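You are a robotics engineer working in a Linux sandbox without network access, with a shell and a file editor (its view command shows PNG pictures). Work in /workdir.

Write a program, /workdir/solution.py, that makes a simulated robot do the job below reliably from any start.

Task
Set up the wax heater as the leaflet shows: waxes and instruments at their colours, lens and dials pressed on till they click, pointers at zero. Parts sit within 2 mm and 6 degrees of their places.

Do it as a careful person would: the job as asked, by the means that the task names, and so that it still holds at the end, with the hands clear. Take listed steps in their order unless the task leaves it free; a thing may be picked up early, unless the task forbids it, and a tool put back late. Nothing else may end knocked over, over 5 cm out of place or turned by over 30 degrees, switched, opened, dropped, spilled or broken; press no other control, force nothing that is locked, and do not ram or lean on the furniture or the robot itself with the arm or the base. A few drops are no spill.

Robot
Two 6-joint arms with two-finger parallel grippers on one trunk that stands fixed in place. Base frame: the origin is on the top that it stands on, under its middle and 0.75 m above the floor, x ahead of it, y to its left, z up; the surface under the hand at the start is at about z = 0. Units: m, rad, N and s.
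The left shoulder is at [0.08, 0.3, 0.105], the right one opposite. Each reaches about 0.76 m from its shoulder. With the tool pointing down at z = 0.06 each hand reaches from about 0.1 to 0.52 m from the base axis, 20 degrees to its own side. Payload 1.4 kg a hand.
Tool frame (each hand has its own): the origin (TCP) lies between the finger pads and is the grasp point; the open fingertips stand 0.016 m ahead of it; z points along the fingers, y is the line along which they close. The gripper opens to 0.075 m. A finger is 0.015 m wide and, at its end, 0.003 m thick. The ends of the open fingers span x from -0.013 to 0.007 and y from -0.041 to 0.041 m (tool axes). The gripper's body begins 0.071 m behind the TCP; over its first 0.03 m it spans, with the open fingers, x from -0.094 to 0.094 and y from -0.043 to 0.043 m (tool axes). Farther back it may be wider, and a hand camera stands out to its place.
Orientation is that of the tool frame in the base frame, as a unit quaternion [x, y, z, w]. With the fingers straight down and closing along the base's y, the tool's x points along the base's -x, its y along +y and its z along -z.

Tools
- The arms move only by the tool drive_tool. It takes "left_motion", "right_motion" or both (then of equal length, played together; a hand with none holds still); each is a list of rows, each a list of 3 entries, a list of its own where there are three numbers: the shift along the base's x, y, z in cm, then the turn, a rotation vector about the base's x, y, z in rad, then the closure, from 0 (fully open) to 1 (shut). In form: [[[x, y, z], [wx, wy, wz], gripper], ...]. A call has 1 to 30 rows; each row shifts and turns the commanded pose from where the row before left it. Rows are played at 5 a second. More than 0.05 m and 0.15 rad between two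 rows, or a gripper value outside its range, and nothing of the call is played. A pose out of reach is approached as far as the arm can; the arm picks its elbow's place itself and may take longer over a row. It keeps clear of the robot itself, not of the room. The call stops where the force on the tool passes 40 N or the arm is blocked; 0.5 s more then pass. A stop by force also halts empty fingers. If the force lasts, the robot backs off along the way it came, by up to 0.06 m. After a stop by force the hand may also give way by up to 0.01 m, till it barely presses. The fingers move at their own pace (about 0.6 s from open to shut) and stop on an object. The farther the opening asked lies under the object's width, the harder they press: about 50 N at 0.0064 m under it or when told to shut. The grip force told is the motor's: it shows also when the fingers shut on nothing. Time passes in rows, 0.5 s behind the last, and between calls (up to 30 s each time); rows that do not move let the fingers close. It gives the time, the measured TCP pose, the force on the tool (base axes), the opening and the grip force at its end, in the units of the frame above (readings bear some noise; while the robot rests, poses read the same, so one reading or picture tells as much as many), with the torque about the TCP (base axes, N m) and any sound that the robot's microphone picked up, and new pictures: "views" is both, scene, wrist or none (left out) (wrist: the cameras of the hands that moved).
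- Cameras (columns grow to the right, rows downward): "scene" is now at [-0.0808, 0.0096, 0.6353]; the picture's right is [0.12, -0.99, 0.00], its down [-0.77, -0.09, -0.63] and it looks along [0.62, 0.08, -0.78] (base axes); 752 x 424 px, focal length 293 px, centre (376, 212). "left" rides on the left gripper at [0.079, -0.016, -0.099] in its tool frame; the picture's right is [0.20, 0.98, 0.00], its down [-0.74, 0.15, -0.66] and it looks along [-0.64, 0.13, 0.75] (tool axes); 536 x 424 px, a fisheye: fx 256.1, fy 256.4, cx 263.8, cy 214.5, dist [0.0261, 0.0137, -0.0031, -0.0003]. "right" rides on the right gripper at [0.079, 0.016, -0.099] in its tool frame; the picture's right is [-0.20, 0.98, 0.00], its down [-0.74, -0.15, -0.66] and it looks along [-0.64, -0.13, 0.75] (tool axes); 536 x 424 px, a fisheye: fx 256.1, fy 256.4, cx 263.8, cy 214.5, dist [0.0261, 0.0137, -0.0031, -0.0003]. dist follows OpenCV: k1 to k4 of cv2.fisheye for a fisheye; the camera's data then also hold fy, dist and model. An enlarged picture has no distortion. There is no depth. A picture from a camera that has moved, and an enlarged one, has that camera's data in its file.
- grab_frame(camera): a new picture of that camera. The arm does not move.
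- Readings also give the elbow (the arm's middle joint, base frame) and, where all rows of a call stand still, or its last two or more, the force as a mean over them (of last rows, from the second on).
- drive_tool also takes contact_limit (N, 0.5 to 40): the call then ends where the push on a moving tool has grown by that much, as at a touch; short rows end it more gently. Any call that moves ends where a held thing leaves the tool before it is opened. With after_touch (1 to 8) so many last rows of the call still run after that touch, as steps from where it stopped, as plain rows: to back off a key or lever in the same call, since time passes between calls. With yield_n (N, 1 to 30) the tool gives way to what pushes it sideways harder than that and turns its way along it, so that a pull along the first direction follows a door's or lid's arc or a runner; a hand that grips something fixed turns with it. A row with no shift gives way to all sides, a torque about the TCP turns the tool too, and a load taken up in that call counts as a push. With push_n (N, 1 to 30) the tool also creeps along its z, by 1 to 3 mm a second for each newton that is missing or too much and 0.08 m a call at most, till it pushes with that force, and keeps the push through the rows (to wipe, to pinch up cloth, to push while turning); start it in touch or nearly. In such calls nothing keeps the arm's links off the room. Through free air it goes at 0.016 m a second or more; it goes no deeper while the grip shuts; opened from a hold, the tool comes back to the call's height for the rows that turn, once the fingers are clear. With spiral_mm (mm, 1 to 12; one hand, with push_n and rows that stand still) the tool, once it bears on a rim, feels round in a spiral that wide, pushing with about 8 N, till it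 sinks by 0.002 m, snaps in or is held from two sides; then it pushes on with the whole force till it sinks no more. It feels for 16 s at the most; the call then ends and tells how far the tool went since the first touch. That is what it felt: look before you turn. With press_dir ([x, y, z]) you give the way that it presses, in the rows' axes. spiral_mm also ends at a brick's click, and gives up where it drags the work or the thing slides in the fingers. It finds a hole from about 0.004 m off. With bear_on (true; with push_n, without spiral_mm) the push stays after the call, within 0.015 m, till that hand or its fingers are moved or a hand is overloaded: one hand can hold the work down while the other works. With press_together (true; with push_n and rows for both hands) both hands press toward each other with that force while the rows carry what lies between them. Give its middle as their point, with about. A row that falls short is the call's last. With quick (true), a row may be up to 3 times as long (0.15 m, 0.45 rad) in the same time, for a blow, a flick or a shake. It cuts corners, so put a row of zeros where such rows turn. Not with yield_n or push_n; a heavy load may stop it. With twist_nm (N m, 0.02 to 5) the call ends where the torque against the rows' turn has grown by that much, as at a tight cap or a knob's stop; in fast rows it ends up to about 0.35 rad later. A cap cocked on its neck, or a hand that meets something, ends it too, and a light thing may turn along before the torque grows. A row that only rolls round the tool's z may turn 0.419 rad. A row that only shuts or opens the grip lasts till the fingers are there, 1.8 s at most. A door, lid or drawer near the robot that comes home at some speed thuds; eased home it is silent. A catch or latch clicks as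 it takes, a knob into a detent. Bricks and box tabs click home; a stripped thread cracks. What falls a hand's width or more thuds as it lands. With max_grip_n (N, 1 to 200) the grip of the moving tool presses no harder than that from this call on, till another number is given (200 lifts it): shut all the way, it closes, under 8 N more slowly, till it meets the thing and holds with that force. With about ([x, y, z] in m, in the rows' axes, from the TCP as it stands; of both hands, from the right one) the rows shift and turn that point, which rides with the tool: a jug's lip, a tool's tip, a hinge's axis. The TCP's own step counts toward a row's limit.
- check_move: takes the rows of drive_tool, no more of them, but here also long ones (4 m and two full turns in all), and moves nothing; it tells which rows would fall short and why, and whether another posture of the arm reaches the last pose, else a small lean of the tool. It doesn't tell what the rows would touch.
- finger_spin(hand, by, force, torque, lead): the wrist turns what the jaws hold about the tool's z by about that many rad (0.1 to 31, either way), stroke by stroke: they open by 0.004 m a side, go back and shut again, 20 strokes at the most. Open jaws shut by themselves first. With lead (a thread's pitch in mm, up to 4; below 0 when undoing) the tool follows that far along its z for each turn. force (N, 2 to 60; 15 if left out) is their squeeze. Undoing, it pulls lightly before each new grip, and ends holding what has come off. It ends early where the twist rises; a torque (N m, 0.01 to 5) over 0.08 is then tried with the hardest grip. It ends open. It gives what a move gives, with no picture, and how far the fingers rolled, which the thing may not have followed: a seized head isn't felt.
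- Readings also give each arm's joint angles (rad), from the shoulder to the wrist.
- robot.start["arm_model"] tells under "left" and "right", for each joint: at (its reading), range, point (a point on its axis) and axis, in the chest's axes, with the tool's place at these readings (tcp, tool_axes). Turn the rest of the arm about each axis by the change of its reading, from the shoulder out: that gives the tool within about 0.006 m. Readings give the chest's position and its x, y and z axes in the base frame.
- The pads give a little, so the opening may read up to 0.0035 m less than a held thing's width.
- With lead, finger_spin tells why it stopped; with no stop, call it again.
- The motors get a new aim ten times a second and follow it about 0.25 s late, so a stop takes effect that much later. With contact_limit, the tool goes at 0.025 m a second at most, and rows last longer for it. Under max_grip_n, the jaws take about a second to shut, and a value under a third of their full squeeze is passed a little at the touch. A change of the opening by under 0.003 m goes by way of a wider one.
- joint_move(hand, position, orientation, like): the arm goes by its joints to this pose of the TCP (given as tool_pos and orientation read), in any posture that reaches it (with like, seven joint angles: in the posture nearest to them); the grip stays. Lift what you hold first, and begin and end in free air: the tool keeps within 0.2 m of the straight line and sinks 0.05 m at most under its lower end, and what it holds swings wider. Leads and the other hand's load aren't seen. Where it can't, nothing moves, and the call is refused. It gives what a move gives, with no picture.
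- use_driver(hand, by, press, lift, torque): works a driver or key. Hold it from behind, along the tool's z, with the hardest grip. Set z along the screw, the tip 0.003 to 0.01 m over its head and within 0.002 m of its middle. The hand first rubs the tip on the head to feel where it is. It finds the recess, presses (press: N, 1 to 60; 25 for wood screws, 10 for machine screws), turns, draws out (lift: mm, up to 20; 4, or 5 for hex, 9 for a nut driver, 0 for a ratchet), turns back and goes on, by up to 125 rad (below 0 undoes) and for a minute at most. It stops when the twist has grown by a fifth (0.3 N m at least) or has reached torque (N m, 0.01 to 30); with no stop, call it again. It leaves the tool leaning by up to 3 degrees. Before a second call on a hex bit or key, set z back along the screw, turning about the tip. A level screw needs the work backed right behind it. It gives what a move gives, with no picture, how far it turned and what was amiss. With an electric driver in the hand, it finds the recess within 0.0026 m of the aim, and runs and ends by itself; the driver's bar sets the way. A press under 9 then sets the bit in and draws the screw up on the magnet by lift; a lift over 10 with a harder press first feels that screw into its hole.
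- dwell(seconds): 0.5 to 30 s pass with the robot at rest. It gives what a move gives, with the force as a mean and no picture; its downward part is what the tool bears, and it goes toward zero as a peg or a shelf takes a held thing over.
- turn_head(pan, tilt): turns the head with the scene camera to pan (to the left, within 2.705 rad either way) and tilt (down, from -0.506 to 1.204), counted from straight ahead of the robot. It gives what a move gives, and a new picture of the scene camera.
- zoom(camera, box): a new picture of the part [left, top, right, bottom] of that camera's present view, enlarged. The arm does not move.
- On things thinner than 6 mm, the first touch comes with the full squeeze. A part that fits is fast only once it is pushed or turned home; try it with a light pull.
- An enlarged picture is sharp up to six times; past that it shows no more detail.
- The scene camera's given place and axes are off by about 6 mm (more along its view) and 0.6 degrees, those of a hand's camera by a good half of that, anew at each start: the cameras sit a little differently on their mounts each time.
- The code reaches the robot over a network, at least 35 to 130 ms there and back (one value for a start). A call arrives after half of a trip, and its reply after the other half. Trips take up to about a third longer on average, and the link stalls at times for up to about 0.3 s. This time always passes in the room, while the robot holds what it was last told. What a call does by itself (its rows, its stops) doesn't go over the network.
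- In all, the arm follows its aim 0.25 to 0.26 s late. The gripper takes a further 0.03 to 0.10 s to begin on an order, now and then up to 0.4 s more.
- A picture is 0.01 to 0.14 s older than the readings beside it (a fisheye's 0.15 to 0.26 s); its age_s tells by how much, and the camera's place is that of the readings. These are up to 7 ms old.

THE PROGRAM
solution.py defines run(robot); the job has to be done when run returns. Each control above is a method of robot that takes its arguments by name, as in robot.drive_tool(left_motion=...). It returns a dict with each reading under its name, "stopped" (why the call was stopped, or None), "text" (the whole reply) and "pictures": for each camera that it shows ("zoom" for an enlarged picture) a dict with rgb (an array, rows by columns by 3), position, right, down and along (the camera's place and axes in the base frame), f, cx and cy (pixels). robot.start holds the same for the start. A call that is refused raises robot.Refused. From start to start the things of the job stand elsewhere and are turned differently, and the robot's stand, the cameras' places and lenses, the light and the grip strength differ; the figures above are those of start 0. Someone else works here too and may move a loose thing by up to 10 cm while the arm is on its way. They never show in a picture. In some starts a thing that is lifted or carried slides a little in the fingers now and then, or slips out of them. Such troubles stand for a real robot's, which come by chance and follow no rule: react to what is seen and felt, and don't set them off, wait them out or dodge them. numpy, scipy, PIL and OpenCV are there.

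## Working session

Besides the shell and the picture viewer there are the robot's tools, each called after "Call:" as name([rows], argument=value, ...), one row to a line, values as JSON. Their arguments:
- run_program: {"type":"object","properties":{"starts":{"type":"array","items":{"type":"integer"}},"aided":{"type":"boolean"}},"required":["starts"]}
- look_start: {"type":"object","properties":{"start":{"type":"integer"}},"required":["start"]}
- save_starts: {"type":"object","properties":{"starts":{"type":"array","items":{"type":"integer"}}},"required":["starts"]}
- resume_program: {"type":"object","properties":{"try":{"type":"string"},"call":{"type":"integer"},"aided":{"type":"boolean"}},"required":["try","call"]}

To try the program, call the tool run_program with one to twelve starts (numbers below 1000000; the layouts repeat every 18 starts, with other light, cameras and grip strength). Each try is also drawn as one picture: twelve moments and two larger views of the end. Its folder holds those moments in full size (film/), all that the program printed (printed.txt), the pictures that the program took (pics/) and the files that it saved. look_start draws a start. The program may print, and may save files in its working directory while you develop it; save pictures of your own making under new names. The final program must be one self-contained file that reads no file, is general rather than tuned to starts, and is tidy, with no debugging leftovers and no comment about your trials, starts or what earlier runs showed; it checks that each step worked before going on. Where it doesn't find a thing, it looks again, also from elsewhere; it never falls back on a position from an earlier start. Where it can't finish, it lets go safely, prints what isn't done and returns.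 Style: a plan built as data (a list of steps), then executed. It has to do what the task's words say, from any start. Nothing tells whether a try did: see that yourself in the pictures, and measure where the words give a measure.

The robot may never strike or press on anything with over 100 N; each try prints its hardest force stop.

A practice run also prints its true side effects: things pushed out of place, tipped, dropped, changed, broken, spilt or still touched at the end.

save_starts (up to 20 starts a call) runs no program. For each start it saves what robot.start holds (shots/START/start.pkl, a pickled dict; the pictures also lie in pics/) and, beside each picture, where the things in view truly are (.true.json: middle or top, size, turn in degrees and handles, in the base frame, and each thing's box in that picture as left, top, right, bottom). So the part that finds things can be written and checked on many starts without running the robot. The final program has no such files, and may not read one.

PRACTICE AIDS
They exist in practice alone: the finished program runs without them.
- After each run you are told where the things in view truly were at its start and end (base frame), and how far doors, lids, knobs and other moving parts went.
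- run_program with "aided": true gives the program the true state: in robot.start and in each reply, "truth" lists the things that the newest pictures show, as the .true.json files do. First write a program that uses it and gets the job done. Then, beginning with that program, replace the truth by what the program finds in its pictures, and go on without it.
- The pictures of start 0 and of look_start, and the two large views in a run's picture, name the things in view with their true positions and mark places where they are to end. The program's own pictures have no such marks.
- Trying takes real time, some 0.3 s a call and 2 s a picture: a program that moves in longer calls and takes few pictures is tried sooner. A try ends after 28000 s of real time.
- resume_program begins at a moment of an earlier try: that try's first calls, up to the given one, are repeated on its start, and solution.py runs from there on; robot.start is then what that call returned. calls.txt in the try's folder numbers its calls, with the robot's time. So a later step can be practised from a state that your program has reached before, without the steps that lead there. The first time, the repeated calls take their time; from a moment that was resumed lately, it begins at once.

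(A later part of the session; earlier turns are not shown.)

```bash
cd /workdir && cat src/job.py
```

```text
# ---------------------------------------------------------------- the job
class Step:
    """One part to its seat, in the heater's axes. entry: how far above the seat it first meets anything;
    drop: how far above the seat it is let go; click: whether it is pressed home."""

    def __init__(self, name, kind, seat, entry, drop=0.0, click=False):
        self.name, self.kind, self.seat, self.entry, self.drop, self.click = name, kind, Pose(seat), entry, drop, click


def make_plan():
    floor = DECK - WELL_DEPTH
    wells = list(zip(WAXES, WELL_X, PLUGS))
    return ([Step(f'pot in the {c} well', POT, (x, WELL_Y, floor), WELL_DEPTH) for c, x, _ in wells]
            + [Step(f'{c} wax in its pot', plug, (x, WELL_Y, floor + 0.004), 0.034, drop=0.018) for c, x, plug in wells]
            + [Step(f'lid on the {c} wax', LID, (x, WELL_Y, floor + 0.032), 0.006) for c, x, _ in wells]
            + [Step('lens on the lamp', LENS, STUB, 0.006, click=True)]
            + [Step(f'{side} dial at zero', DIAL, shaft, 0.009, click=True) for side, shaft in zip(('left', 'right'), SHAFTS)]
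            + [Step('stand in its frame', STAND, (0, FRAME_Y, DECK), 0.005)]
            + [Step(f'{k.colour} instrument in its ring', k, (x, FRAME_Y, DECK + 0.006), 0.024) for k, x in zip(INSTRUMENTS, RING_X)])


NUDGES = np.array([(0, 0, 0), (1.3, 0, 0), (-1.3, 0, 0), (0, 1.3, 0), (0, -1.3, 0), (2.6, 0, 0), (-2.6, 0, 0)]) / 1000
MOST_CARRIES, MOST_STROKES = 14, 10


class Job(Watcher):
    """Carries out a plan. is_stale: whether something is no longer where it was last seen; attempt: the move being begun;
    is_centred: for each wax that was seen to, whether it lies in the middle of its pot."""

    def __init__(self, robot):
        super().__init__(robot)
        self.is_stale, self.attempt, self.is_centred = False, None, {}

    def choose(self, step, parts):
        """The easiest move that brings one of these parts toward the step's seat, or None."""
        seat = self.room.heater @ step.seat
        parts = sorted(parts, key=lambda p: np.linalg.norm(p.middle - seat.p) + (p.score < SURE))
        best = None
        for licence, good_enough in enumerate((5, 8, 20)):
            for part in parts:
                if best is None or best.cost > good_enough:
                    move = plan_move(self.arms, self.room, part, seat, step.drop, licence, self.allows)
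                    best = move if move and (best is None or move.cost < best.cost) else best
        if best is None:
            return None
        say(' move', best.arm.hand, best.cost, 'last' if best.is_last else 'relay', best.part.pose.p * 1000, best.span * 1000, [int(np.degrees(np.arccos(min(1, -T.up[2])))) for T in (best.tool, best.goal @ best.hold.inv)])
        return best

    def confirm(self, part, arm=None):
        if not self.is_there(part, arm):
            self.lose(part.middle)
            raise Trouble(f'no {part.kind.name} where it was seen')

    def approach(self, step):
        """Takes a hand over a part for the step, till its camera shows the part where the move expects it; gives the move."""
        room, kind = self.room, step.kind
        parts = [p for p in room.loose if p.kind is kind]
        move = self.choose(step, parts)
        for _ in range(6):
            if move is None:
                for part in parts:
                    self.confirm(part)
                move = self.choose(step, parts)
            if move is None:
                self.lose(parts[0].middle)
                raise Trouble(f'no way to reach the {kind.name}')
            arm, part, before, self.attempt = move.arm, move.part, move.part.pose, move
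            self.hover(arm, move.tool, move.rise)
            self.spread_to(arm, move.span + (0.03 if guard_gap(arm.hand, arm.motors(), move.span + 0.03) > 0.01 else 2 * GAP))
            is_above = self.locate(arm, part)
            if not is_above:
                self.confirm(part, arm)
            shift = np.linalg.norm(part.middle - before @ kind.middle) + 0.04 * np.linalg.norm(part.pose.minus(before)[3:])
            is_free = np.isfinite(efforts(arm, stack([move.tool]), move.span, room.solids(part), give=0.0015)[0])
            if shift > 0.015 or not (is_free and self.allows(arm, move.tool, move.span, 0)):
                move = self.choose(step, [part]) or self.choose(step, parts)
            elif shift < 0.006:
                if not is_above:
                    self.hover(arm, move.tool, move.rise)
                return move
        raise Trouble(f'the {kind.name} does not stay in place')

    def pick(self, step):
        move, room, kind = self.approach(step), self.room, step.kind
        arm, part, tool = move.arm, move.part, move.tool
        ways = stack([raised(tool, h) for h in (0, 0.015, 0.03)])
        room_left = {gap: min(clearance(ways, hand_balls(arm.hand, move.span + 2 * gap), room.solids(part)).min(),
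                              guard_gap(arm.hand, arm.solve(ways), move.span + 2 * gap).min() - 0.007) for gap in (0.015, 0.009, GAP)}
        gap = next(g for g, left in room_left.items() if left > min(0.005, room_left[GAP] - 0.0003))
        self.spread_to(arm, move.span + 2 * gap)
        self.check(arm.follow(self.line(arm, raised(tool, move.rise - 0.015))))
        self.settle(arm, tool)
        move.hold = Pose((arm.tool().inv @ tool @ PADS.p - PADS.p) * [1, 0, 1]) @ move.hold
        self.open_to(arm, 0, FIRM_GRIP_FORCE if step.click else GRIP_FORCE)
        self.held, move.taken = move, move.hold
        say('  gripped', arm.reading('grip_width') * 1000, arm.reading('grip_force'))
        if not self.holds():
            self.held = None
            self.open_to(arm, max(move.span, arm.reading('grip_width')) + 2 * gap)
            raise Trouble(f'the {kind.name} is not in the hand')
        room.loose.remove(part)
        self.attempt = None
        self.check(self.withdraw(arm))

    def aim(self, poses, slack=0.0):
        """Makes that one of these poses the held part's goal which is easiest to reach; tells whether there is one."""
        move = self.held
        tools = stack(poses) @ move.hold.inv
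        cost = efforts(move.arm, tools, move.width, self.room.solids(), slack, 0.0015)
        cost += 3 * np.linalg.norm((tools.R - (move.goal @ move.hold.inv).R) / 2, axis=(1, 2))
        cost += 20 * np.linalg.norm(stack(poses).p - move.goal.p, axis=1)
        if np.isfinite(cost.min()):
            move.goal = poses[cost.argmin()]
        return np.isfinite(cost.min())

    def aim_at_seat(self, step, heater):
        seat, move = heater @ step.seat, self.held
        if step.kind in PLUGS and move.goal.up[2] < 0:
            seat = seat @ Pose(Z * step.kind.height, rot(X * np.pi))
        if step.kind in (DIAL, STAND):
            return self.aim([seat])
        now = heading_of(seat.R.T @ move.goal.R)
        return self.aim([seat @ Pose(Z * 0, rot(Z * (now + a))) for a in np.arange(48) * np.pi / 24], step.drop and step.entry - 0.01)

    def let_go(self):
        move, self.held = self.held, None
        move.arm.follow([move.arm.motors()], pace=0.01)
        self.open_to(move.arm, move.width + 0.008)
        self.withdraw(move.arm, rise_over(move.arm.tool(), move.part.kind, move.arm.tool() @ move.hold))

    def aim_at_table(self):
        """Makes a free place on the table the held part's goal, flat if it can be; gives from how high it has to be let go."""
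        move, room = self.held, self.room
        now, kind = move.arm.tool() @ move.hold, move.part.kind
        spots = free_spots(room, move.part, now.p * [1, 1, 0])
        for axes in (kind.settled(now.R), tool_axes(0, 0.2) @ move.hold.R):
            poses = [kind.resting(spot, rot(Z * a) @ axes, room.level(spot)) for spot in spots for a in np.arange(12) * np.pi / 6]
            for slack in (0.002, 0.008, 0.016):
                if poses and self.aim(poses, slack):
                    return slack
        raise Trouble('no room to set it down')

    def set_down(self):
        """Sets the held part down on the table: at its goal if that is one, else wherever there is room."""
        move, room = self.held, self.room
        arm, kind = move.arm, move.part.kind
        slack = 0.002 if not move.is_last and self.aim([move.goal], 0.002) else self.aim_at_table()
        self.hover(arm, move.goal @ move.hold.inv, 0.03 + slack)
        self.see_hold()
        self.check(arm.follow(self.line(arm, (move.goal @ move.hold.inv).moved(Z * (slack - 0.006))), pace=0.012))
        middle = arm.tool() @ move.hold @ kind.middle
        self.let_go()
        if kind in INSTRUMENTS and move.goal.up[2] > 0.5:
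            return self.lose(middle)
        room.loose.append(Part(kind, kind.resting(middle, kind.settled(move.goal.R), room.level(middle))))
        room.loose[-1].failures = move.part.failures + [move] * move.is_last

    def insert(self, step):
        """Lowers the held part from just above its entry; tells whether it went home."""
        move = self.held
        arm = move.arm

        def height():
            say('  down', (arm.tool() @ move.hold).minus(move.goal) * 1000, arm.reading('wrist_force'), self.link.heard)
            return (arm.tool() @ move.hold).minus(move.goal)[2]

        self.link.heard = ''
        self.shift(arm, -Z * (height() - step.entry + 0.009))
        if step.click:
            left = height()
            home = arm.solve(arm.tool().moved(-Z * min(left, 0.002)))
            for force in (6, 10, 15, 22) if left < step.entry - 0.0015 else (6,):
                if 'snap' not in self.link.heard:
                    self.check(arm.follow([arm.pushing(home, move.goal.p, -Z * force)], pace=0.008))
                    say('  pressed', force, height())
            return 'snap' in self.link.heard
        left = height()
        if step.entry > 0.01 and left < step.entry - 0.0025:
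            self.shift(arm, -Z * (left - (step.drop or -0.003)))
            left = height()
        if step.drop and left < step.drop + 0.002:
            self.settle(arm, (move.goal @ move.hold.inv).moved(Z * step.drop), 0.0006, SHAKE[4:])
        return left < (step.entry - 0.007 if step.drop else 0.003)

    def prove(self, step, arm):
        """Looks whether the part that this arm has just let go is in its seat; if it can't tell, a hand looks from elsewhere."""
        try:
            self.review([step], arm)
        except Trouble as trouble:
            self.recover(trouble)
            self.review([step])

    def put(self, step):
        """Brings the held part to the step's seat; tells whether it was let go there."""
        move, room = self.held, self.room
        arm = move.arm

        def over(lift, nudge=Z * 0):
            tool = move.goal @ move.hold.inv
            return tool.moved(Z * (step.entry + lift) + flat(tool).R @ nudge)

        def is_aimed():
            heater, _ = self.see_heater(arm, move.goal.p * [1, 1, 0] + Z * DECK)
            keep('aim', arm.hand, list(STOCK).index(step.kind), heater, arm.tool() @ move.hold)
            return self.aim_at_seat(step, heater)

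        if not self.aim_at_seat(step, room.heater):
            return False
        for nudge in NUDGES:
            for _ in range(3):
                self.hover(arm, over(0), 0.025)
                self.see_hold()
                if not is_aimed():
                    return False
                if np.linalg.norm(over(0).minus(arm.tool()) * [1, 1, 0, 0.05, 0.05, 0.05]) < 0.01:
                    break
            self.settle(arm, over(0.006, nudge), 0.002)
            if not is_aimed():
                return False
            self.settle(arm, over(0.003, nudge), 0.0007)
            if self.insert(step):
                self.link.heard = ''
                self.let_go()
                if step.click and 'pop' in self.link.heard:
                    room.loose.append(Part(step.kind, move.goal.moved(Z * step.entry)))
                else:
                    room.done.append(step)
                    self.prove(step, arm)
                return True
            self.check(arm.follow([arm.motors()] + self.line(arm, over(0.012)), pace=0.01))
        return False

    def drag(self, place, off, way):
        """Bears lightly with the shut fingertips on a wax that lies so far off its place, and draws them along a level way."""
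        (tools, tipping), above = bearings(off), WAX_DEPTH + 0.004
        costs = np.array([efforts(arm, tools.moved(self.room.heater @ place), 0, self.room.solids(), above, 0.0015)
                          + tipping + 0.5 * np.linalg.norm(tools.R - arm.tool().R, axis=(1, 2)) for arm in self.arms])
        self.check(np.isinf(costs.min()) and 'out of reach')
        arm, tool = self.arms[costs.min(1).argmin()], tools[costs.min(0).argmin()]
        self.hover(arm, tool.moved(self.room.heater @ place), above + 0.02)
        self.open_to(arm, 0)
        heater, _ = self.see_heater(arm, self.room.heater @ place * [1, 1, 0] + Z * DECK)
        self.settle(arm, tool.moved(heater @ place + Z * above))
        self.shift(arm, -Z * (above + 0.004), 0.005)
        goal = arm.tool().p + way
        for _ in range(8):
            left = (goal - arm.tool().p) * [1, 1, 0]
            if left @ unit(way) > 0.0005:
                self.shift(arm, left + unit(way) * 0.0005)
        self.check(arm.follow([arm.motors(), arm.solve(raised(arm.tool(), above))], pace=0.006))
        self.withdraw(arm, 0.04)

    def centre(self, step):
        """Draws a wax that has landed off the middle of its pot toward it; tells whether it is near enough.
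        A stroke is longer than the way by what is lost in the give of the hand and the pot."""
        place, off, spare = step.seat @ (Z * step.kind.height), None, 0.0
        for strokes_left in range(MOST_STROKES, -1, -1):
            try:
                before, off = off, self.see_wax(place)
                if np.linalg.norm(off) < 0.0012 or not strokes_left:
                    return np.linalg.norm(off) < 0.002
                spare = np.clip(spare + (0.0008 if before is None or off @ before > 0 else -0.0008), 0, 0.003)
                self.drag(place, off, -off - unit(off) * spare)
            except Trouble as trouble:
                self.recover(trouble)
        return False

    def lose(self, point):
        self.loss, self.is_stale = point, True

    def recover(self, trouble):
        """Brings the hand into free air. A part that has left it is lost; one that has turned in it is to be set down."""
        print('Setback:', trouble)
        say('TROUBLE', trouble)
        arm = self.busy
        if self.attempt:
            self.attempt.part.failures.append(self.attempt)
            self.attempt = None
        if arm is None:
            return
        if self.held and not self.holds():
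            if arm.reading('grip_width') > 0.005:
                self.held.width, self.held.is_last = arm.reading('grip_width') + 0.001, False
                self.held.goal = arm.tool() @ self.held.hold
            else:
                self.held = None
                self.lose(arm.tool().p)
        if clearance(stack([arm.tool()]), hand_balls(arm.hand, 0.04), self.room.solids())[0] < 0.025:
            self.withdraw(arm)

    def take_stock(self, plan, kind):
        """Looks for all that is not in its place, a part of this kind first of all: it may have fallen into a seat."""
        self.is_stale = False
        self.survey()
        if self.loss is not None and np.linalg.norm((self.loss - self.room.heater.p)[:2]) < 0.17:
            open_seats = [s for s in plan if s.kind is kind and not s.click and s not in self.room.done and self.room.missing()[kind] > 0]
            if open_seats or self.room.on_show():
                self.review(self.room.on_show() + open_seats)
        self.sweep([kind])

    def carry(self, plan, step):
        """Brings a part for the step to its seat, or a stage nearer."""
        if self.held and self.held.part.kind is not step.kind:
            return self.set_down()
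        if step in self.room.done:
            self.is_centred[step] = self.centre(step)
            return None
        if not self.held and (self.is_stale or not any(p.kind is step.kind for p in self.room.loose)):
            return self.take_stock(plan, step.kind)
        if not self.held:
            self.pick(step)
        self.held.tries += 1
        if not (self.held.is_last and self.held.tries <= 2 and self.put(step)):
            self.set_down()

    def work(self, plan):
        """Does the first step that is not done, again and again, till a last look finds all in place."""
        carries = {step: 0 for step in plan + [None]}
        while True:
            step = next((s for s in plan if s not in self.room.done or s.kind in PLUGS and s not in self.is_centred), None)
            carries[step] += 1
            if carries[step] > MOST_CARRIES:
                raise Trouble(f'gave up on the {step.name}' if step else 'no last look at the heater')
            say('STEP', step and step.name, self.link.last['clock'])
            try:
                if step:
                    self.carry(plan, step)
                    continue
                self.review(self.room.on_show())
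                if len(self.room.done) == len(plan):
                    return
            except Trouble as trouble:
                self.recover(trouble)

    def finish(self):
        """Sets down what is held, at the worst straight below the hand, and draws the hands back."""
        for attempt in range(5):
            try:
                if self.held and attempt < 3:
                    self.set_down()
                elif self.held:
                    arm = self.held.arm
                    arm.follow(self.line(arm, Pose(arm.tool().p * [1, 1, 0], arm.tool().R)), contact_limit=6)
                    self.let_go()
                return self.park()
            except Trouble as trouble:
                self.recover(trouble)


def run(robot):
    job, plan = Job(robot), make_plan()
    try:
        job.start_up()
        job.work(plan)
    except Exception as trouble:  # whatever has gone wrong, the hands still let go safely
        print('Stopped:', trouble)
    job.finish()
    left = [step.name for step in plan if step not in job.room.done or not job.is_centred.get(step, True)]
    print('Not done: ' + ', '.join(left) if left else 'The wax heater is set up.')
```

```bash
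cd /workdir && cat src/sight.py; ls runs/036_start159/pics | head -5; ls runs/036_start159/pics | wc -l
```

```text
# ---------------------------------------------------------------- looking
def in_axes(R, info):
    turn = np.kron(np.eye(2), R)
    return turn @ info @ turn.T


def moved_by(kind, pose, before):
    """How far a part's outline has gone between two poses."""
    if kind.is_round and kind is not DIAL:
        return np.linalg.norm(pose @ kind.middle - before @ kind.middle) + kind.radius * np.linalg.norm(pose.up - before.up)
    return np.linalg.norm(pose @ kind.hull - before @ kind.hull, axis=1).max()


def fit_hold(view, kind, hold):
    """The best fit of a part that the fingers took at hold, and in which it may have slid or turned since."""
    doubt = np.diag(np.array([0.0015, 0.0004, 0.001, 0.01, 0.004 if kind is LENS else 0.015 if kind in INSTRUMENTS else 0.05, 0.01]) ** 2)
    doubt[3:, 3:] += np.outer(hold.up, hold.up) * 0.1 * (kind is DIAL)
    view.mask = None if kind in INSTRUMENTS else view.mask
    fit, info, expected = Fit(view, kind.whole), in_axes(view.tool.R, np.linalg.inv(doubt)), view.tool @ hold
    scale = fit.scale(expected.p)

    def attempts(poses, reach, keep):
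        found = sorted((fit.search(pose, info, reach * scale, 4) for pose in poses), key=lambda f: -f[1])
        starts = [pose for pose, _ in found[:keep]]
        starts = [pointed(view, pose) for pose in starts] if kind is DIAL else starts
        return [copy.copy(fit).run(pose, info, 0.001 * scale) for pose in starts]

    def merit(found):
        return found.score - 2 * max(0, found.score - found.cover - 0.17) - 0.09 * np.tanh(moved_by(kind, found.pose, expected) / 0.008)

    ray = unit(expected.p - view.p)
    fits = [copy.copy(fit).run(expected, info, 0.002 * scale)] + attempts([expected], 0.003, 1)
    fits += attempts([expected.moved(ray * d) for d in (-0.002, 0.002)], 0.004, 2)
    if max(map(merit, fits)) < 0.75:
        pivot = Pose(Z * (TIP - 0.006))
        turns = np.arange(-5, 6) * 0.15 if kind is not LENS else [0]
        fits += attempts([view.tool @ pivot.moved(Z * d, Y * a) @ pivot.inv @ hold for a in turns for d in (-0.004, 0, 0.004)], 0.008, 8)
    return max(fits, key=merit)


class Watcher(Mover):
    """Keeps the room's picture true. loss: where a part was last lost from sight or from the hand; gaze: the head's pan and tilt;
    sweeps: how many searches in a row have left something missing."""
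    loss, gaze, sweeps = None, None, 0

    def start_up(self):
        def lifted(arm):
            d = arm.tool().p - foot(arm.hand)
            return [arm.solve(polar(arm.hand, 0.3, np.arctan2(d[1], d[0]), 0.2, 0.44)), arm.solve(polar(arm.hand, 0.25, 0, 0.28, 0.8)), self.parked(arm)]

        self.check(self.link.drive({arm: lifted(arm) for arm in self.arms}))
        for closure in (0.8, 0.0):
            for arm in self.arms:
                arm.closure = closure
            self.link.drive({arm: [arm.motors(arm.command)] for arm in self.arms}, rest=2)
            for arm in self.arms:
                arm.find_fingers()
        self.survey()
        for arm in self.arms:
            for _ in range(3):
                heater = self.room.heater
                self.calibrate(arm)
                self.overlook()
                if self.room.heater is heater:  # a calibration only holds if the heater has stood still through it
                    break
        self.sweep(STOCK)

    def panorama(self, gaze):
        """The head camera's view, pieced together from enlarged tiles."""
        whole, tiles = View(self.link.call('turn_head', pan=gaze[0], tilt=gaze[1])['pictures']['scene']), []
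        size = np.array(whole.rgb.shape[1::-1])
        for centre in [(u, v) for v in (-0.235, 0.215) for u in (-0.76, 0, 0.76)]:
            box = np.clip([whole.c + whole.f * (centre + s * size / 1800) for s in (-1, 1)], 0, size)
            tiles.append(View(self.link.call('zoom', camera='scene', box=box.ravel().tolist())['pictures']['zoom']))
        return stitch(tiles, 900)

    def overlook(self):
        """Finds the heater and the furniture with the head's camera; gives its view and the arms' bulk in it."""
        self.park()
        arms = [b for arm in self.arms for b in bones(arm.hand, arm.motors() + arm.zero)]
        for gaze in [self.gaze] if self.gaze else [(0.0, 1.1), (0.0, 1.0), (0.25, 1.05), (-0.25, 1.05)]:
            view = self.panorama(gaze)
            if chart_room(view, self.room, arms):
                self.gaze = gaze
                say('overlook', self.room.heater.p * 1000)
                return view, arms
        raise Trouble('the heater is not in sight')

    def survey(self):
        """Looks over the table for the loose parts."""
        room, (view, arms) = self.room, self.overlook()
        found = find_loose(view, room, room.unfitted(), arms, 0.001, (0.36, 0.0), (0.38, 0.9), self.loss is not None)
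        for part in found:
            part.is_surveyed = True
        for part in room.loose:
            part.score = min(part.score, SURE + 0.05 * part.is_checked)
        room.loose = distinct(found + room.loose, room.unfitted(), view.p)
        room.holders = room.holders or [Solid(Pose([*p.pose.p[:2], MAT]), (0.009, 0.009, 0.018), True) for p in found if p.kind in INSTRUMENTS]
        say('survey', room.heater.p * 1000, ' '.join('%s:%.2f(%.0f,%.0f,%.1f)' % (p.kind.name[:4], p.score, *p.middle[:2] * 1000, p.pose.up[2]) for p in room.loose))

    def look_at(self, point, first=None, slant=0.0):
        """Takes a hand, best the first one, to where its camera sees point well; gives that arm, or None."""
        options = [(cost - (arm is self.busy) - 5 * (arm is first), arm, tools[i]) for arm in self.arms
                   for tools, costs in [viewpoints(arm, point, self.room, 6, slant)] for i, cost in enumerate(costs) if cost < 30]
        for _, arm, tool in sorted(options, key=lambda option: option[0]):
            path = self.way(arm, arm.solve(tool))
            if path:
                self.check(arm.follow(path, rest=2))
                return arm
        return None

    def is_there(self, part, first=None):
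        """Looks at a part from the side; forgets it if it is not there."""
        arm = self.look_at(part.middle, first, 0.5)
        if arm and self.locate(arm, part, 0.42):
            return True
        self.room.loose.remove(part)
        self.room.ghosts.append(part)
        return False

    def sweep(self, kinds):
        """Checks doubtful finds with the hands' cameras and searches while parts of these kinds are missing: first where
        a part was lost, then where the head's camera cannot see, then all over the table."""
        room = self.room
        points = np.array([(x, y, 0.01) for x in np.arange(-0.06, 0.68, 0.02) for y in np.arange(-0.8, 0.8, 0.02)])
        screens = BASES + [heater_body(room.heater)] + room.fitted(room.heater)
        is_open = np.min([s.distance(points) for s in BASES + room.sides + room.leaflet], 0) > 0.01
        points = points[is_open & (np.min([np.linalg.norm(points - foot(hand), axis=1) for hand in SIDE], 0) < 0.66)]
        on_deck = heater_body(room.heater).distance(points) < 0
        need = 0.1 + np.any([s.hides(points, room.eye.p, 0.012) for s in screens + BASE_PLATES], 0) * ~on_deck
        if self.loss is not None:
            need += 4 * np.exp(-np.linalg.norm((points - self.loss)[:, :2], axis=1) / 0.08)
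        points[on_deck, 2] += DECK
        apart = np.linalg.norm(points[:, None] - points, axis=2)
        for _ in range(20):
            for part in [part for part in room.loose if room.doubts(part)]:
                self.is_there(part)
            if not (room.lacks(kinds) and need.any()):
                break
            i = ((apart < 0.09) @ need * (0.5 + (need > 0))).argmax()
            arm = self.look_at(points[i], slant=self.sweeps % 3 * 0.3)
            need[apart[i] < (0.03 if arm else 0.09)] = 0
            if arm:
                view, known = arm.picture(points[i], 0.14), [s for part in room.loose for s in part.solids()]
                found = find_loose(view, room, room.missing(), known, 0.002, points[i, :2], (0.16, 0.16), self.loss is not None)
                room.loose = distinct(found, room.unfitted(), view.p, room.loose)
                need[(apart[i] < 0.13) & view.shows(points, view.project(points)) & ~np.any([s.hides(points, view.p) for s in screens], 0)] = 0
                say('sweep', points[i] * 1000, ' '.join('%s:%.2f(%.0f,%.0f,%.1f)' % (p.kind.name[:4], p.score, *p.middle[:2] * 1000, p.pose.up[2]) for p in found))
        self.sweeps = (self.sweeps + 1) * room.lacks(kinds)

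    def see_heater(self, arm, point, reach=0.01, is_datum=False):
        """The heater's pose as this arm's camera finds it, with the picture."""
        room = self.room
        view = arm.picture(point, 0.13 if is_datum else 0.1)
        for solid in self.held.part.kind.solids(view.tool @ self.held.hold) if self.held else ():
            view.paint(view.mask, solid.corners(), 3)
        fit = refind_heater(view, room, reach)
        if fit.score < 0.65:
            wide = refind_heater(view, room, 0.11)
            fit = wide if wide.score > fit.score + 0.1 else fit
        say('  heater', fit.score, fit.seen, fit.pose.minus(room.heater) * 1000)
        keep('fit', arm.hand, -1, fit.pose, Pose(view.p, view.R), fit.score)
        is_unmoved = np.linalg.norm(fit.pose.minus(room.heater) * [1, 1, 1, 0.15, 0.15, 0.15]) < 0.008
        if fit.score < (0.4 if is_unmoved else 0.65 if is_datum else 0.75) or fit.pose.up[2] < 0.98:
            self.overlook()
            raise Trouble('the heater is not where it was')
        if is_datum:
            return arm.learn(fit, room.heater, spread(0.0002, 0.001), True), view
        heater = arm.learn(fit, flat(fit.pose), spread((1, 1, 0.0003), (0.002, 0.002, 1)))
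        room.heater = flat(heater)
        return heater, view

    def calibrate(self, arm):
        """Looks at the heater from the stations that tell most of how the arm truly stands."""
        room, casts = self.room, []
        arm.forget()
        deck, known = room.heater @ (Z * DECK), np.eye(6) / 0.05 ** 2
        tools, costs = viewpoints(arm, deck, room, 150)
        gains = [J.T @ spread(0.001, 0.004) @ J / (1 + 0.3 * (cost - costs[0])) ** 2
                 for q, cost in zip(arm.solve(tools), costs) for J in [jacobian(arm.hand, q, deck)]]
        for _ in range(5):
            i = np.argmax([np.linalg.slogdet(known + gain)[1] for gain in gains]) if arm.sightings else 0
            gain, gains[i] = gains[i], 0 * gains[i]
            try:
                self.travel(arm, arm.solve(tools[i]))
                heater, view = self.see_heater(arm, deck, 0.02 if arm.sightings else 0.06, True)
            except Trouble:
                tools, gains = tools[1:], gains[1:]
                continue
            known += gain
            casts.append(table_cast(view, deck[:2], (0.2, 0.2), [heater_body(heater)] + room.mats + room.leaflet + BASES))
            arm.cast = np.median(casts, 0)
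        say('calibrated', arm.hand, arm.zero * 1000, (arm.base @ Pose(foot(arm.hand))).minus(Pose(foot(arm.hand))) * 1000, arm.datum * 1000, arm.cast)

    def see_mats(self, view, point, screens):
        """Sets the edges of the mats near point right by this view."""
        for mat in self.room.mats:
            fit = Fit(view, MatShape(mat.pose.inv @ point, 0.06), screens)
            fit.run(mat.pose, spread((0.008, 0.008, 1e-4), (1e-3, 1e-3, 0.005)), 0.014 * fit.scale(point))
            if fit.score > 0.6 + 14 * np.linalg.norm(fit.pose.p - mat.pose.p):
                say('  mat', fit.score, fit.pose.minus(mat.pose) * 1000)
                mat.pose = flat(fit.pose)

    def locate(self, arm, part, least=0.5):
        """Finds the part anew in the hand's camera; tells whether it shows with that score at least."""
        kind, room, before = part.kind, self.room, part.pose
        view = arm.picture(part.middle, 0.03 + kind.radius)
        screens = [heater_body(room.heater)] * int(part.middle[2] < DECK) + BASES + room.fitted(room.heater)
        screens += [s for other in room.loose if other is not part for s in other.solids()]
        self.see_mats(view, part.middle, screens + part.solids())
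        fit = fit_resting(view, kind, [before], 0.025, room, screens, 0.003)
        if fit.score < 0.8 or kind in PLUGS + [LENS]:
            point = fit.pose @ kind.middle if fit.score > 0.4 else part.middle
            others = [find_at(view, kind, point, room, screens, upright, 0.003) for upright in (True, False)]
            fit = max([fit] + [f for f in others if f.score > fit.score + 0.02], key=lambda f: f.score)
        say('  locate', kind.name, fit.score, (fit.pose @ kind.middle - part.middle) * 1000, fit.pose.up[2], fit.is_level)
        keep('locate', arm.hand, list(STOCK).index(kind), fit.pose, Pose(view.p, view.R), fit.score)
        if fit.score < least:
            return False
        pose, middle = fit.pose, fit.pose @ kind.middle
        if fit.is_level:
            across = 0.002 if part.is_surveyed and np.linalg.norm(middle - before @ kind.middle) < 0.022 else 1
            known = kind.resting(before @ kind.middle if across < 1 else middle, kind.settled(pose.R), fit.under)
            pose = arm.learn(fit, known, spread((across, across, 0.001), (0.02, 0.02, 1)))
        if fit.is_level or (pose @ kind.hull)[:, 2].min() < fit.under + 0.006 < DECK:
            pose = kind.seen_resting(view.p, pose @ kind.middle, kind.settled(pose.R) if fit.is_level else pose.R, fit.under)
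        part.pose, part.score = pose, fit.score
        self.see_mats(view, part.middle, screens + part.solids())
        part.is_surveyed, part.is_checked = False, True
        keep('located', arm.hand, list(STOCK).index(kind), part.pose)
        return True

    def see_hold(self):
        """Finds how the part sits in the hand."""
        move = self.held
        arm, kind = move.arm, move.part.kind
        if not self.holds():
            raise Trouble(f'the {kind.name} is not in the hand')
        view = arm.picture(arm.tool() @ move.hold @ kind.middle, 0.008 + kind.radius)
        fit = fit_hold(view, kind, move.taken)
        hold = view.tool.inv @ fit.pose
        say('  hold', fit.score, hold.minus(move.taken) * 1000, arm.reading('grip_width') * 1000)
        keep('hold', arm.hand, list(STOCK).index(kind), hold, Pose(view.p, view.R), view.tool, fit.score, move.taken)
        if fit.score > 0.4:
            move.hold, move.taken = hold, hold if moved_by(kind, hold, move.taken) > 0.004 else move.taken

    def see_wax(self, place):
        """How far a wax's top lies off its place, which is given in the heater's axes."""
        point = self.room.heater @ place * [1, 1, 0] + Z * DECK
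        is_over = self.busy is not None and np.linalg.norm((self.busy.tool().p - point)[:2]) < 0.03
        for slant in (None, 0.2, 0.45)[not is_over:]:
            arm = self.busy if slant is None else self.look_at(point, slant=slant)
            self.check(arm is None and 'no way to see the heater')
            heater, view = self.see_heater(arm, point)
            top = heater @ Pose(place)
            view.mask |= 1 - view.paint(view.blank(), top @ circle(Z * WAX_DEPTH, 0.0148, 32, 0)[:, :3])
            fit = Fit(view, WaxTop).near([top], 0.003, spread((0.003, 0.003, 0.0001), 0.003), 2)
            say('  wax', fit.score, fit.seen, (fit.pose.p - top.p) * 1000, np.degrees(np.arccos(unit(view.p - top.p)[2])))
            keep('wax', arm.hand, -2, fit.pose, Pose(view.p, view.R), fit.score, top, fit.seen)
            if fit.score > 0.7 and fit.seen > 0.5:
                return (fit.pose.p - top.p) * [1, 1, 0]
        raise Trouble('the wax does not show')

    def see_seat(self, arm, step, heater):
        """Whether the hand's camera shows the step's part in its seat; if not, the part where it shows near by, or None."""
        kind, seat = step.kind, heater @ step.seat
        view = arm.picture(seat @ kind.middle, 0.014 + kind.radius)
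        screens = [heater_body(heater.moved(-Z * 0.0005))] + [Solid(heater @ TRIM[0].pose, TRIM[0].half)] * (kind is STAND)
        screens += [s for s in self.room.fitted(heater, step) if kind is STAND or s.distance(seat @ kind.middle) > 0.012]
        if kind in PLUGS:
            top = seat @ np.vstack([circle(Z * kind.height, r, 16, 0)[:, :3] for r in (0.003, 0.007, 0.01)])
            rim = seat.inv @ (top + (view.p - top) * (WAX_DEPTH / (view.p - top)[:, 2:]))
            top = top[(np.hypot(rim[:, 0], rim[:, 1]) < 0.014) & view.shows(top, view.project(top))]
            share = has_colour(chroma_of(sample(view.blurred(2), view.project(top)[None])[0]) - view.cast, kind.colour, 0.6).mean() if len(top) else 0
            say('  seated', step.name, len(top), share)
            return share > 0.6, None
        ray, info = unit(seat @ kind.middle - view.p), spread(0.002, 0.03)
        info[:3, :3] += np.outer(ray, ray) / 0.0007 ** 2
        fit = fit_part(view, kind, [seat], 0.002, info, screens)
        aside, turn = np.linalg.norm(np.cross(fit.pose @ kind.middle - seat @ kind.middle, ray)), seat.R.T @ fit.pose.minus(seat)[3:]
        say('  seated', step.name, fit.score, fit.seen, aside * 1000, turn * 100)
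        keep('inspect', arm.hand, list(STOCK).index(kind), seat, Pose(view.p, view.R), fit.pose)
        play = 1.5 if kind in INSTRUMENTS else 1
        is_level = np.linalg.norm(turn[:2] / (0.11, 0.033 if kind is STAND else 0.11)) < play
        if fit.score > 0.55 / play and aside < 0.0035 * play and is_level and abs(turn[2]) < 0.07:
            return True, None
        turns = [Z * 0] + [rot(Z * a) @ X * 0.2 for a in np.arange(6) * np.pi / 3]
        poses = [seat.moved(Z * up, turn) for up in (0.003, step.entry) for turn in turns]
        fit = fit_part(view, kind, poses, 0.012, spread(0.006, 0.15), screens, 4)
        say('  askew', fit.score, (seat.inv @ fit.pose).minus(Pose(Z * 0)) * 1000)
        return False, Part(kind, fit.pose, fit.score) if fit.score * min(1, 0.3 + purity(fit, kind)) > 0.6 else None

    def review(self, steps, arm=None):
        """Takes in which of these steps' parts are in their seats. What seems not to be is looked at again from elsewhere."""
        room, found = self.room, {}
        for slant in (None, 0.5, 0.25)[arm is None:]:
            point = np.mean([room.heater @ step.seat.p for step in steps], 0) * [1, 1, 0] + Z * DECK
            arm = arm if slant is None else self.look_at(point, slant=slant)
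            self.check(arm is None and 'no way to see the heater')
            heater, _ = self.see_heater(arm, point)
            for step in list(steps):
                is_seated, part = self.see_seat(arm, step, heater)
                found[step] = part or found.get(step)
                if is_seated:
                    steps = [other for other in steps if other is not step]
                    room.done += [step] * (step not in room.done)
            if not steps:
                return
        for step in steps:
            if step in room.done and not room.is_under_lid(step):
                room.done.remove(step)
                self.loss = room.heater @ step.seat.p
            if found[step] and room.missing()[step.kind] > 0:
                room.loose.append(found[step])
000_left.json
000_left.png
000_right.json
000_right.png
000_scene.json
1174
```

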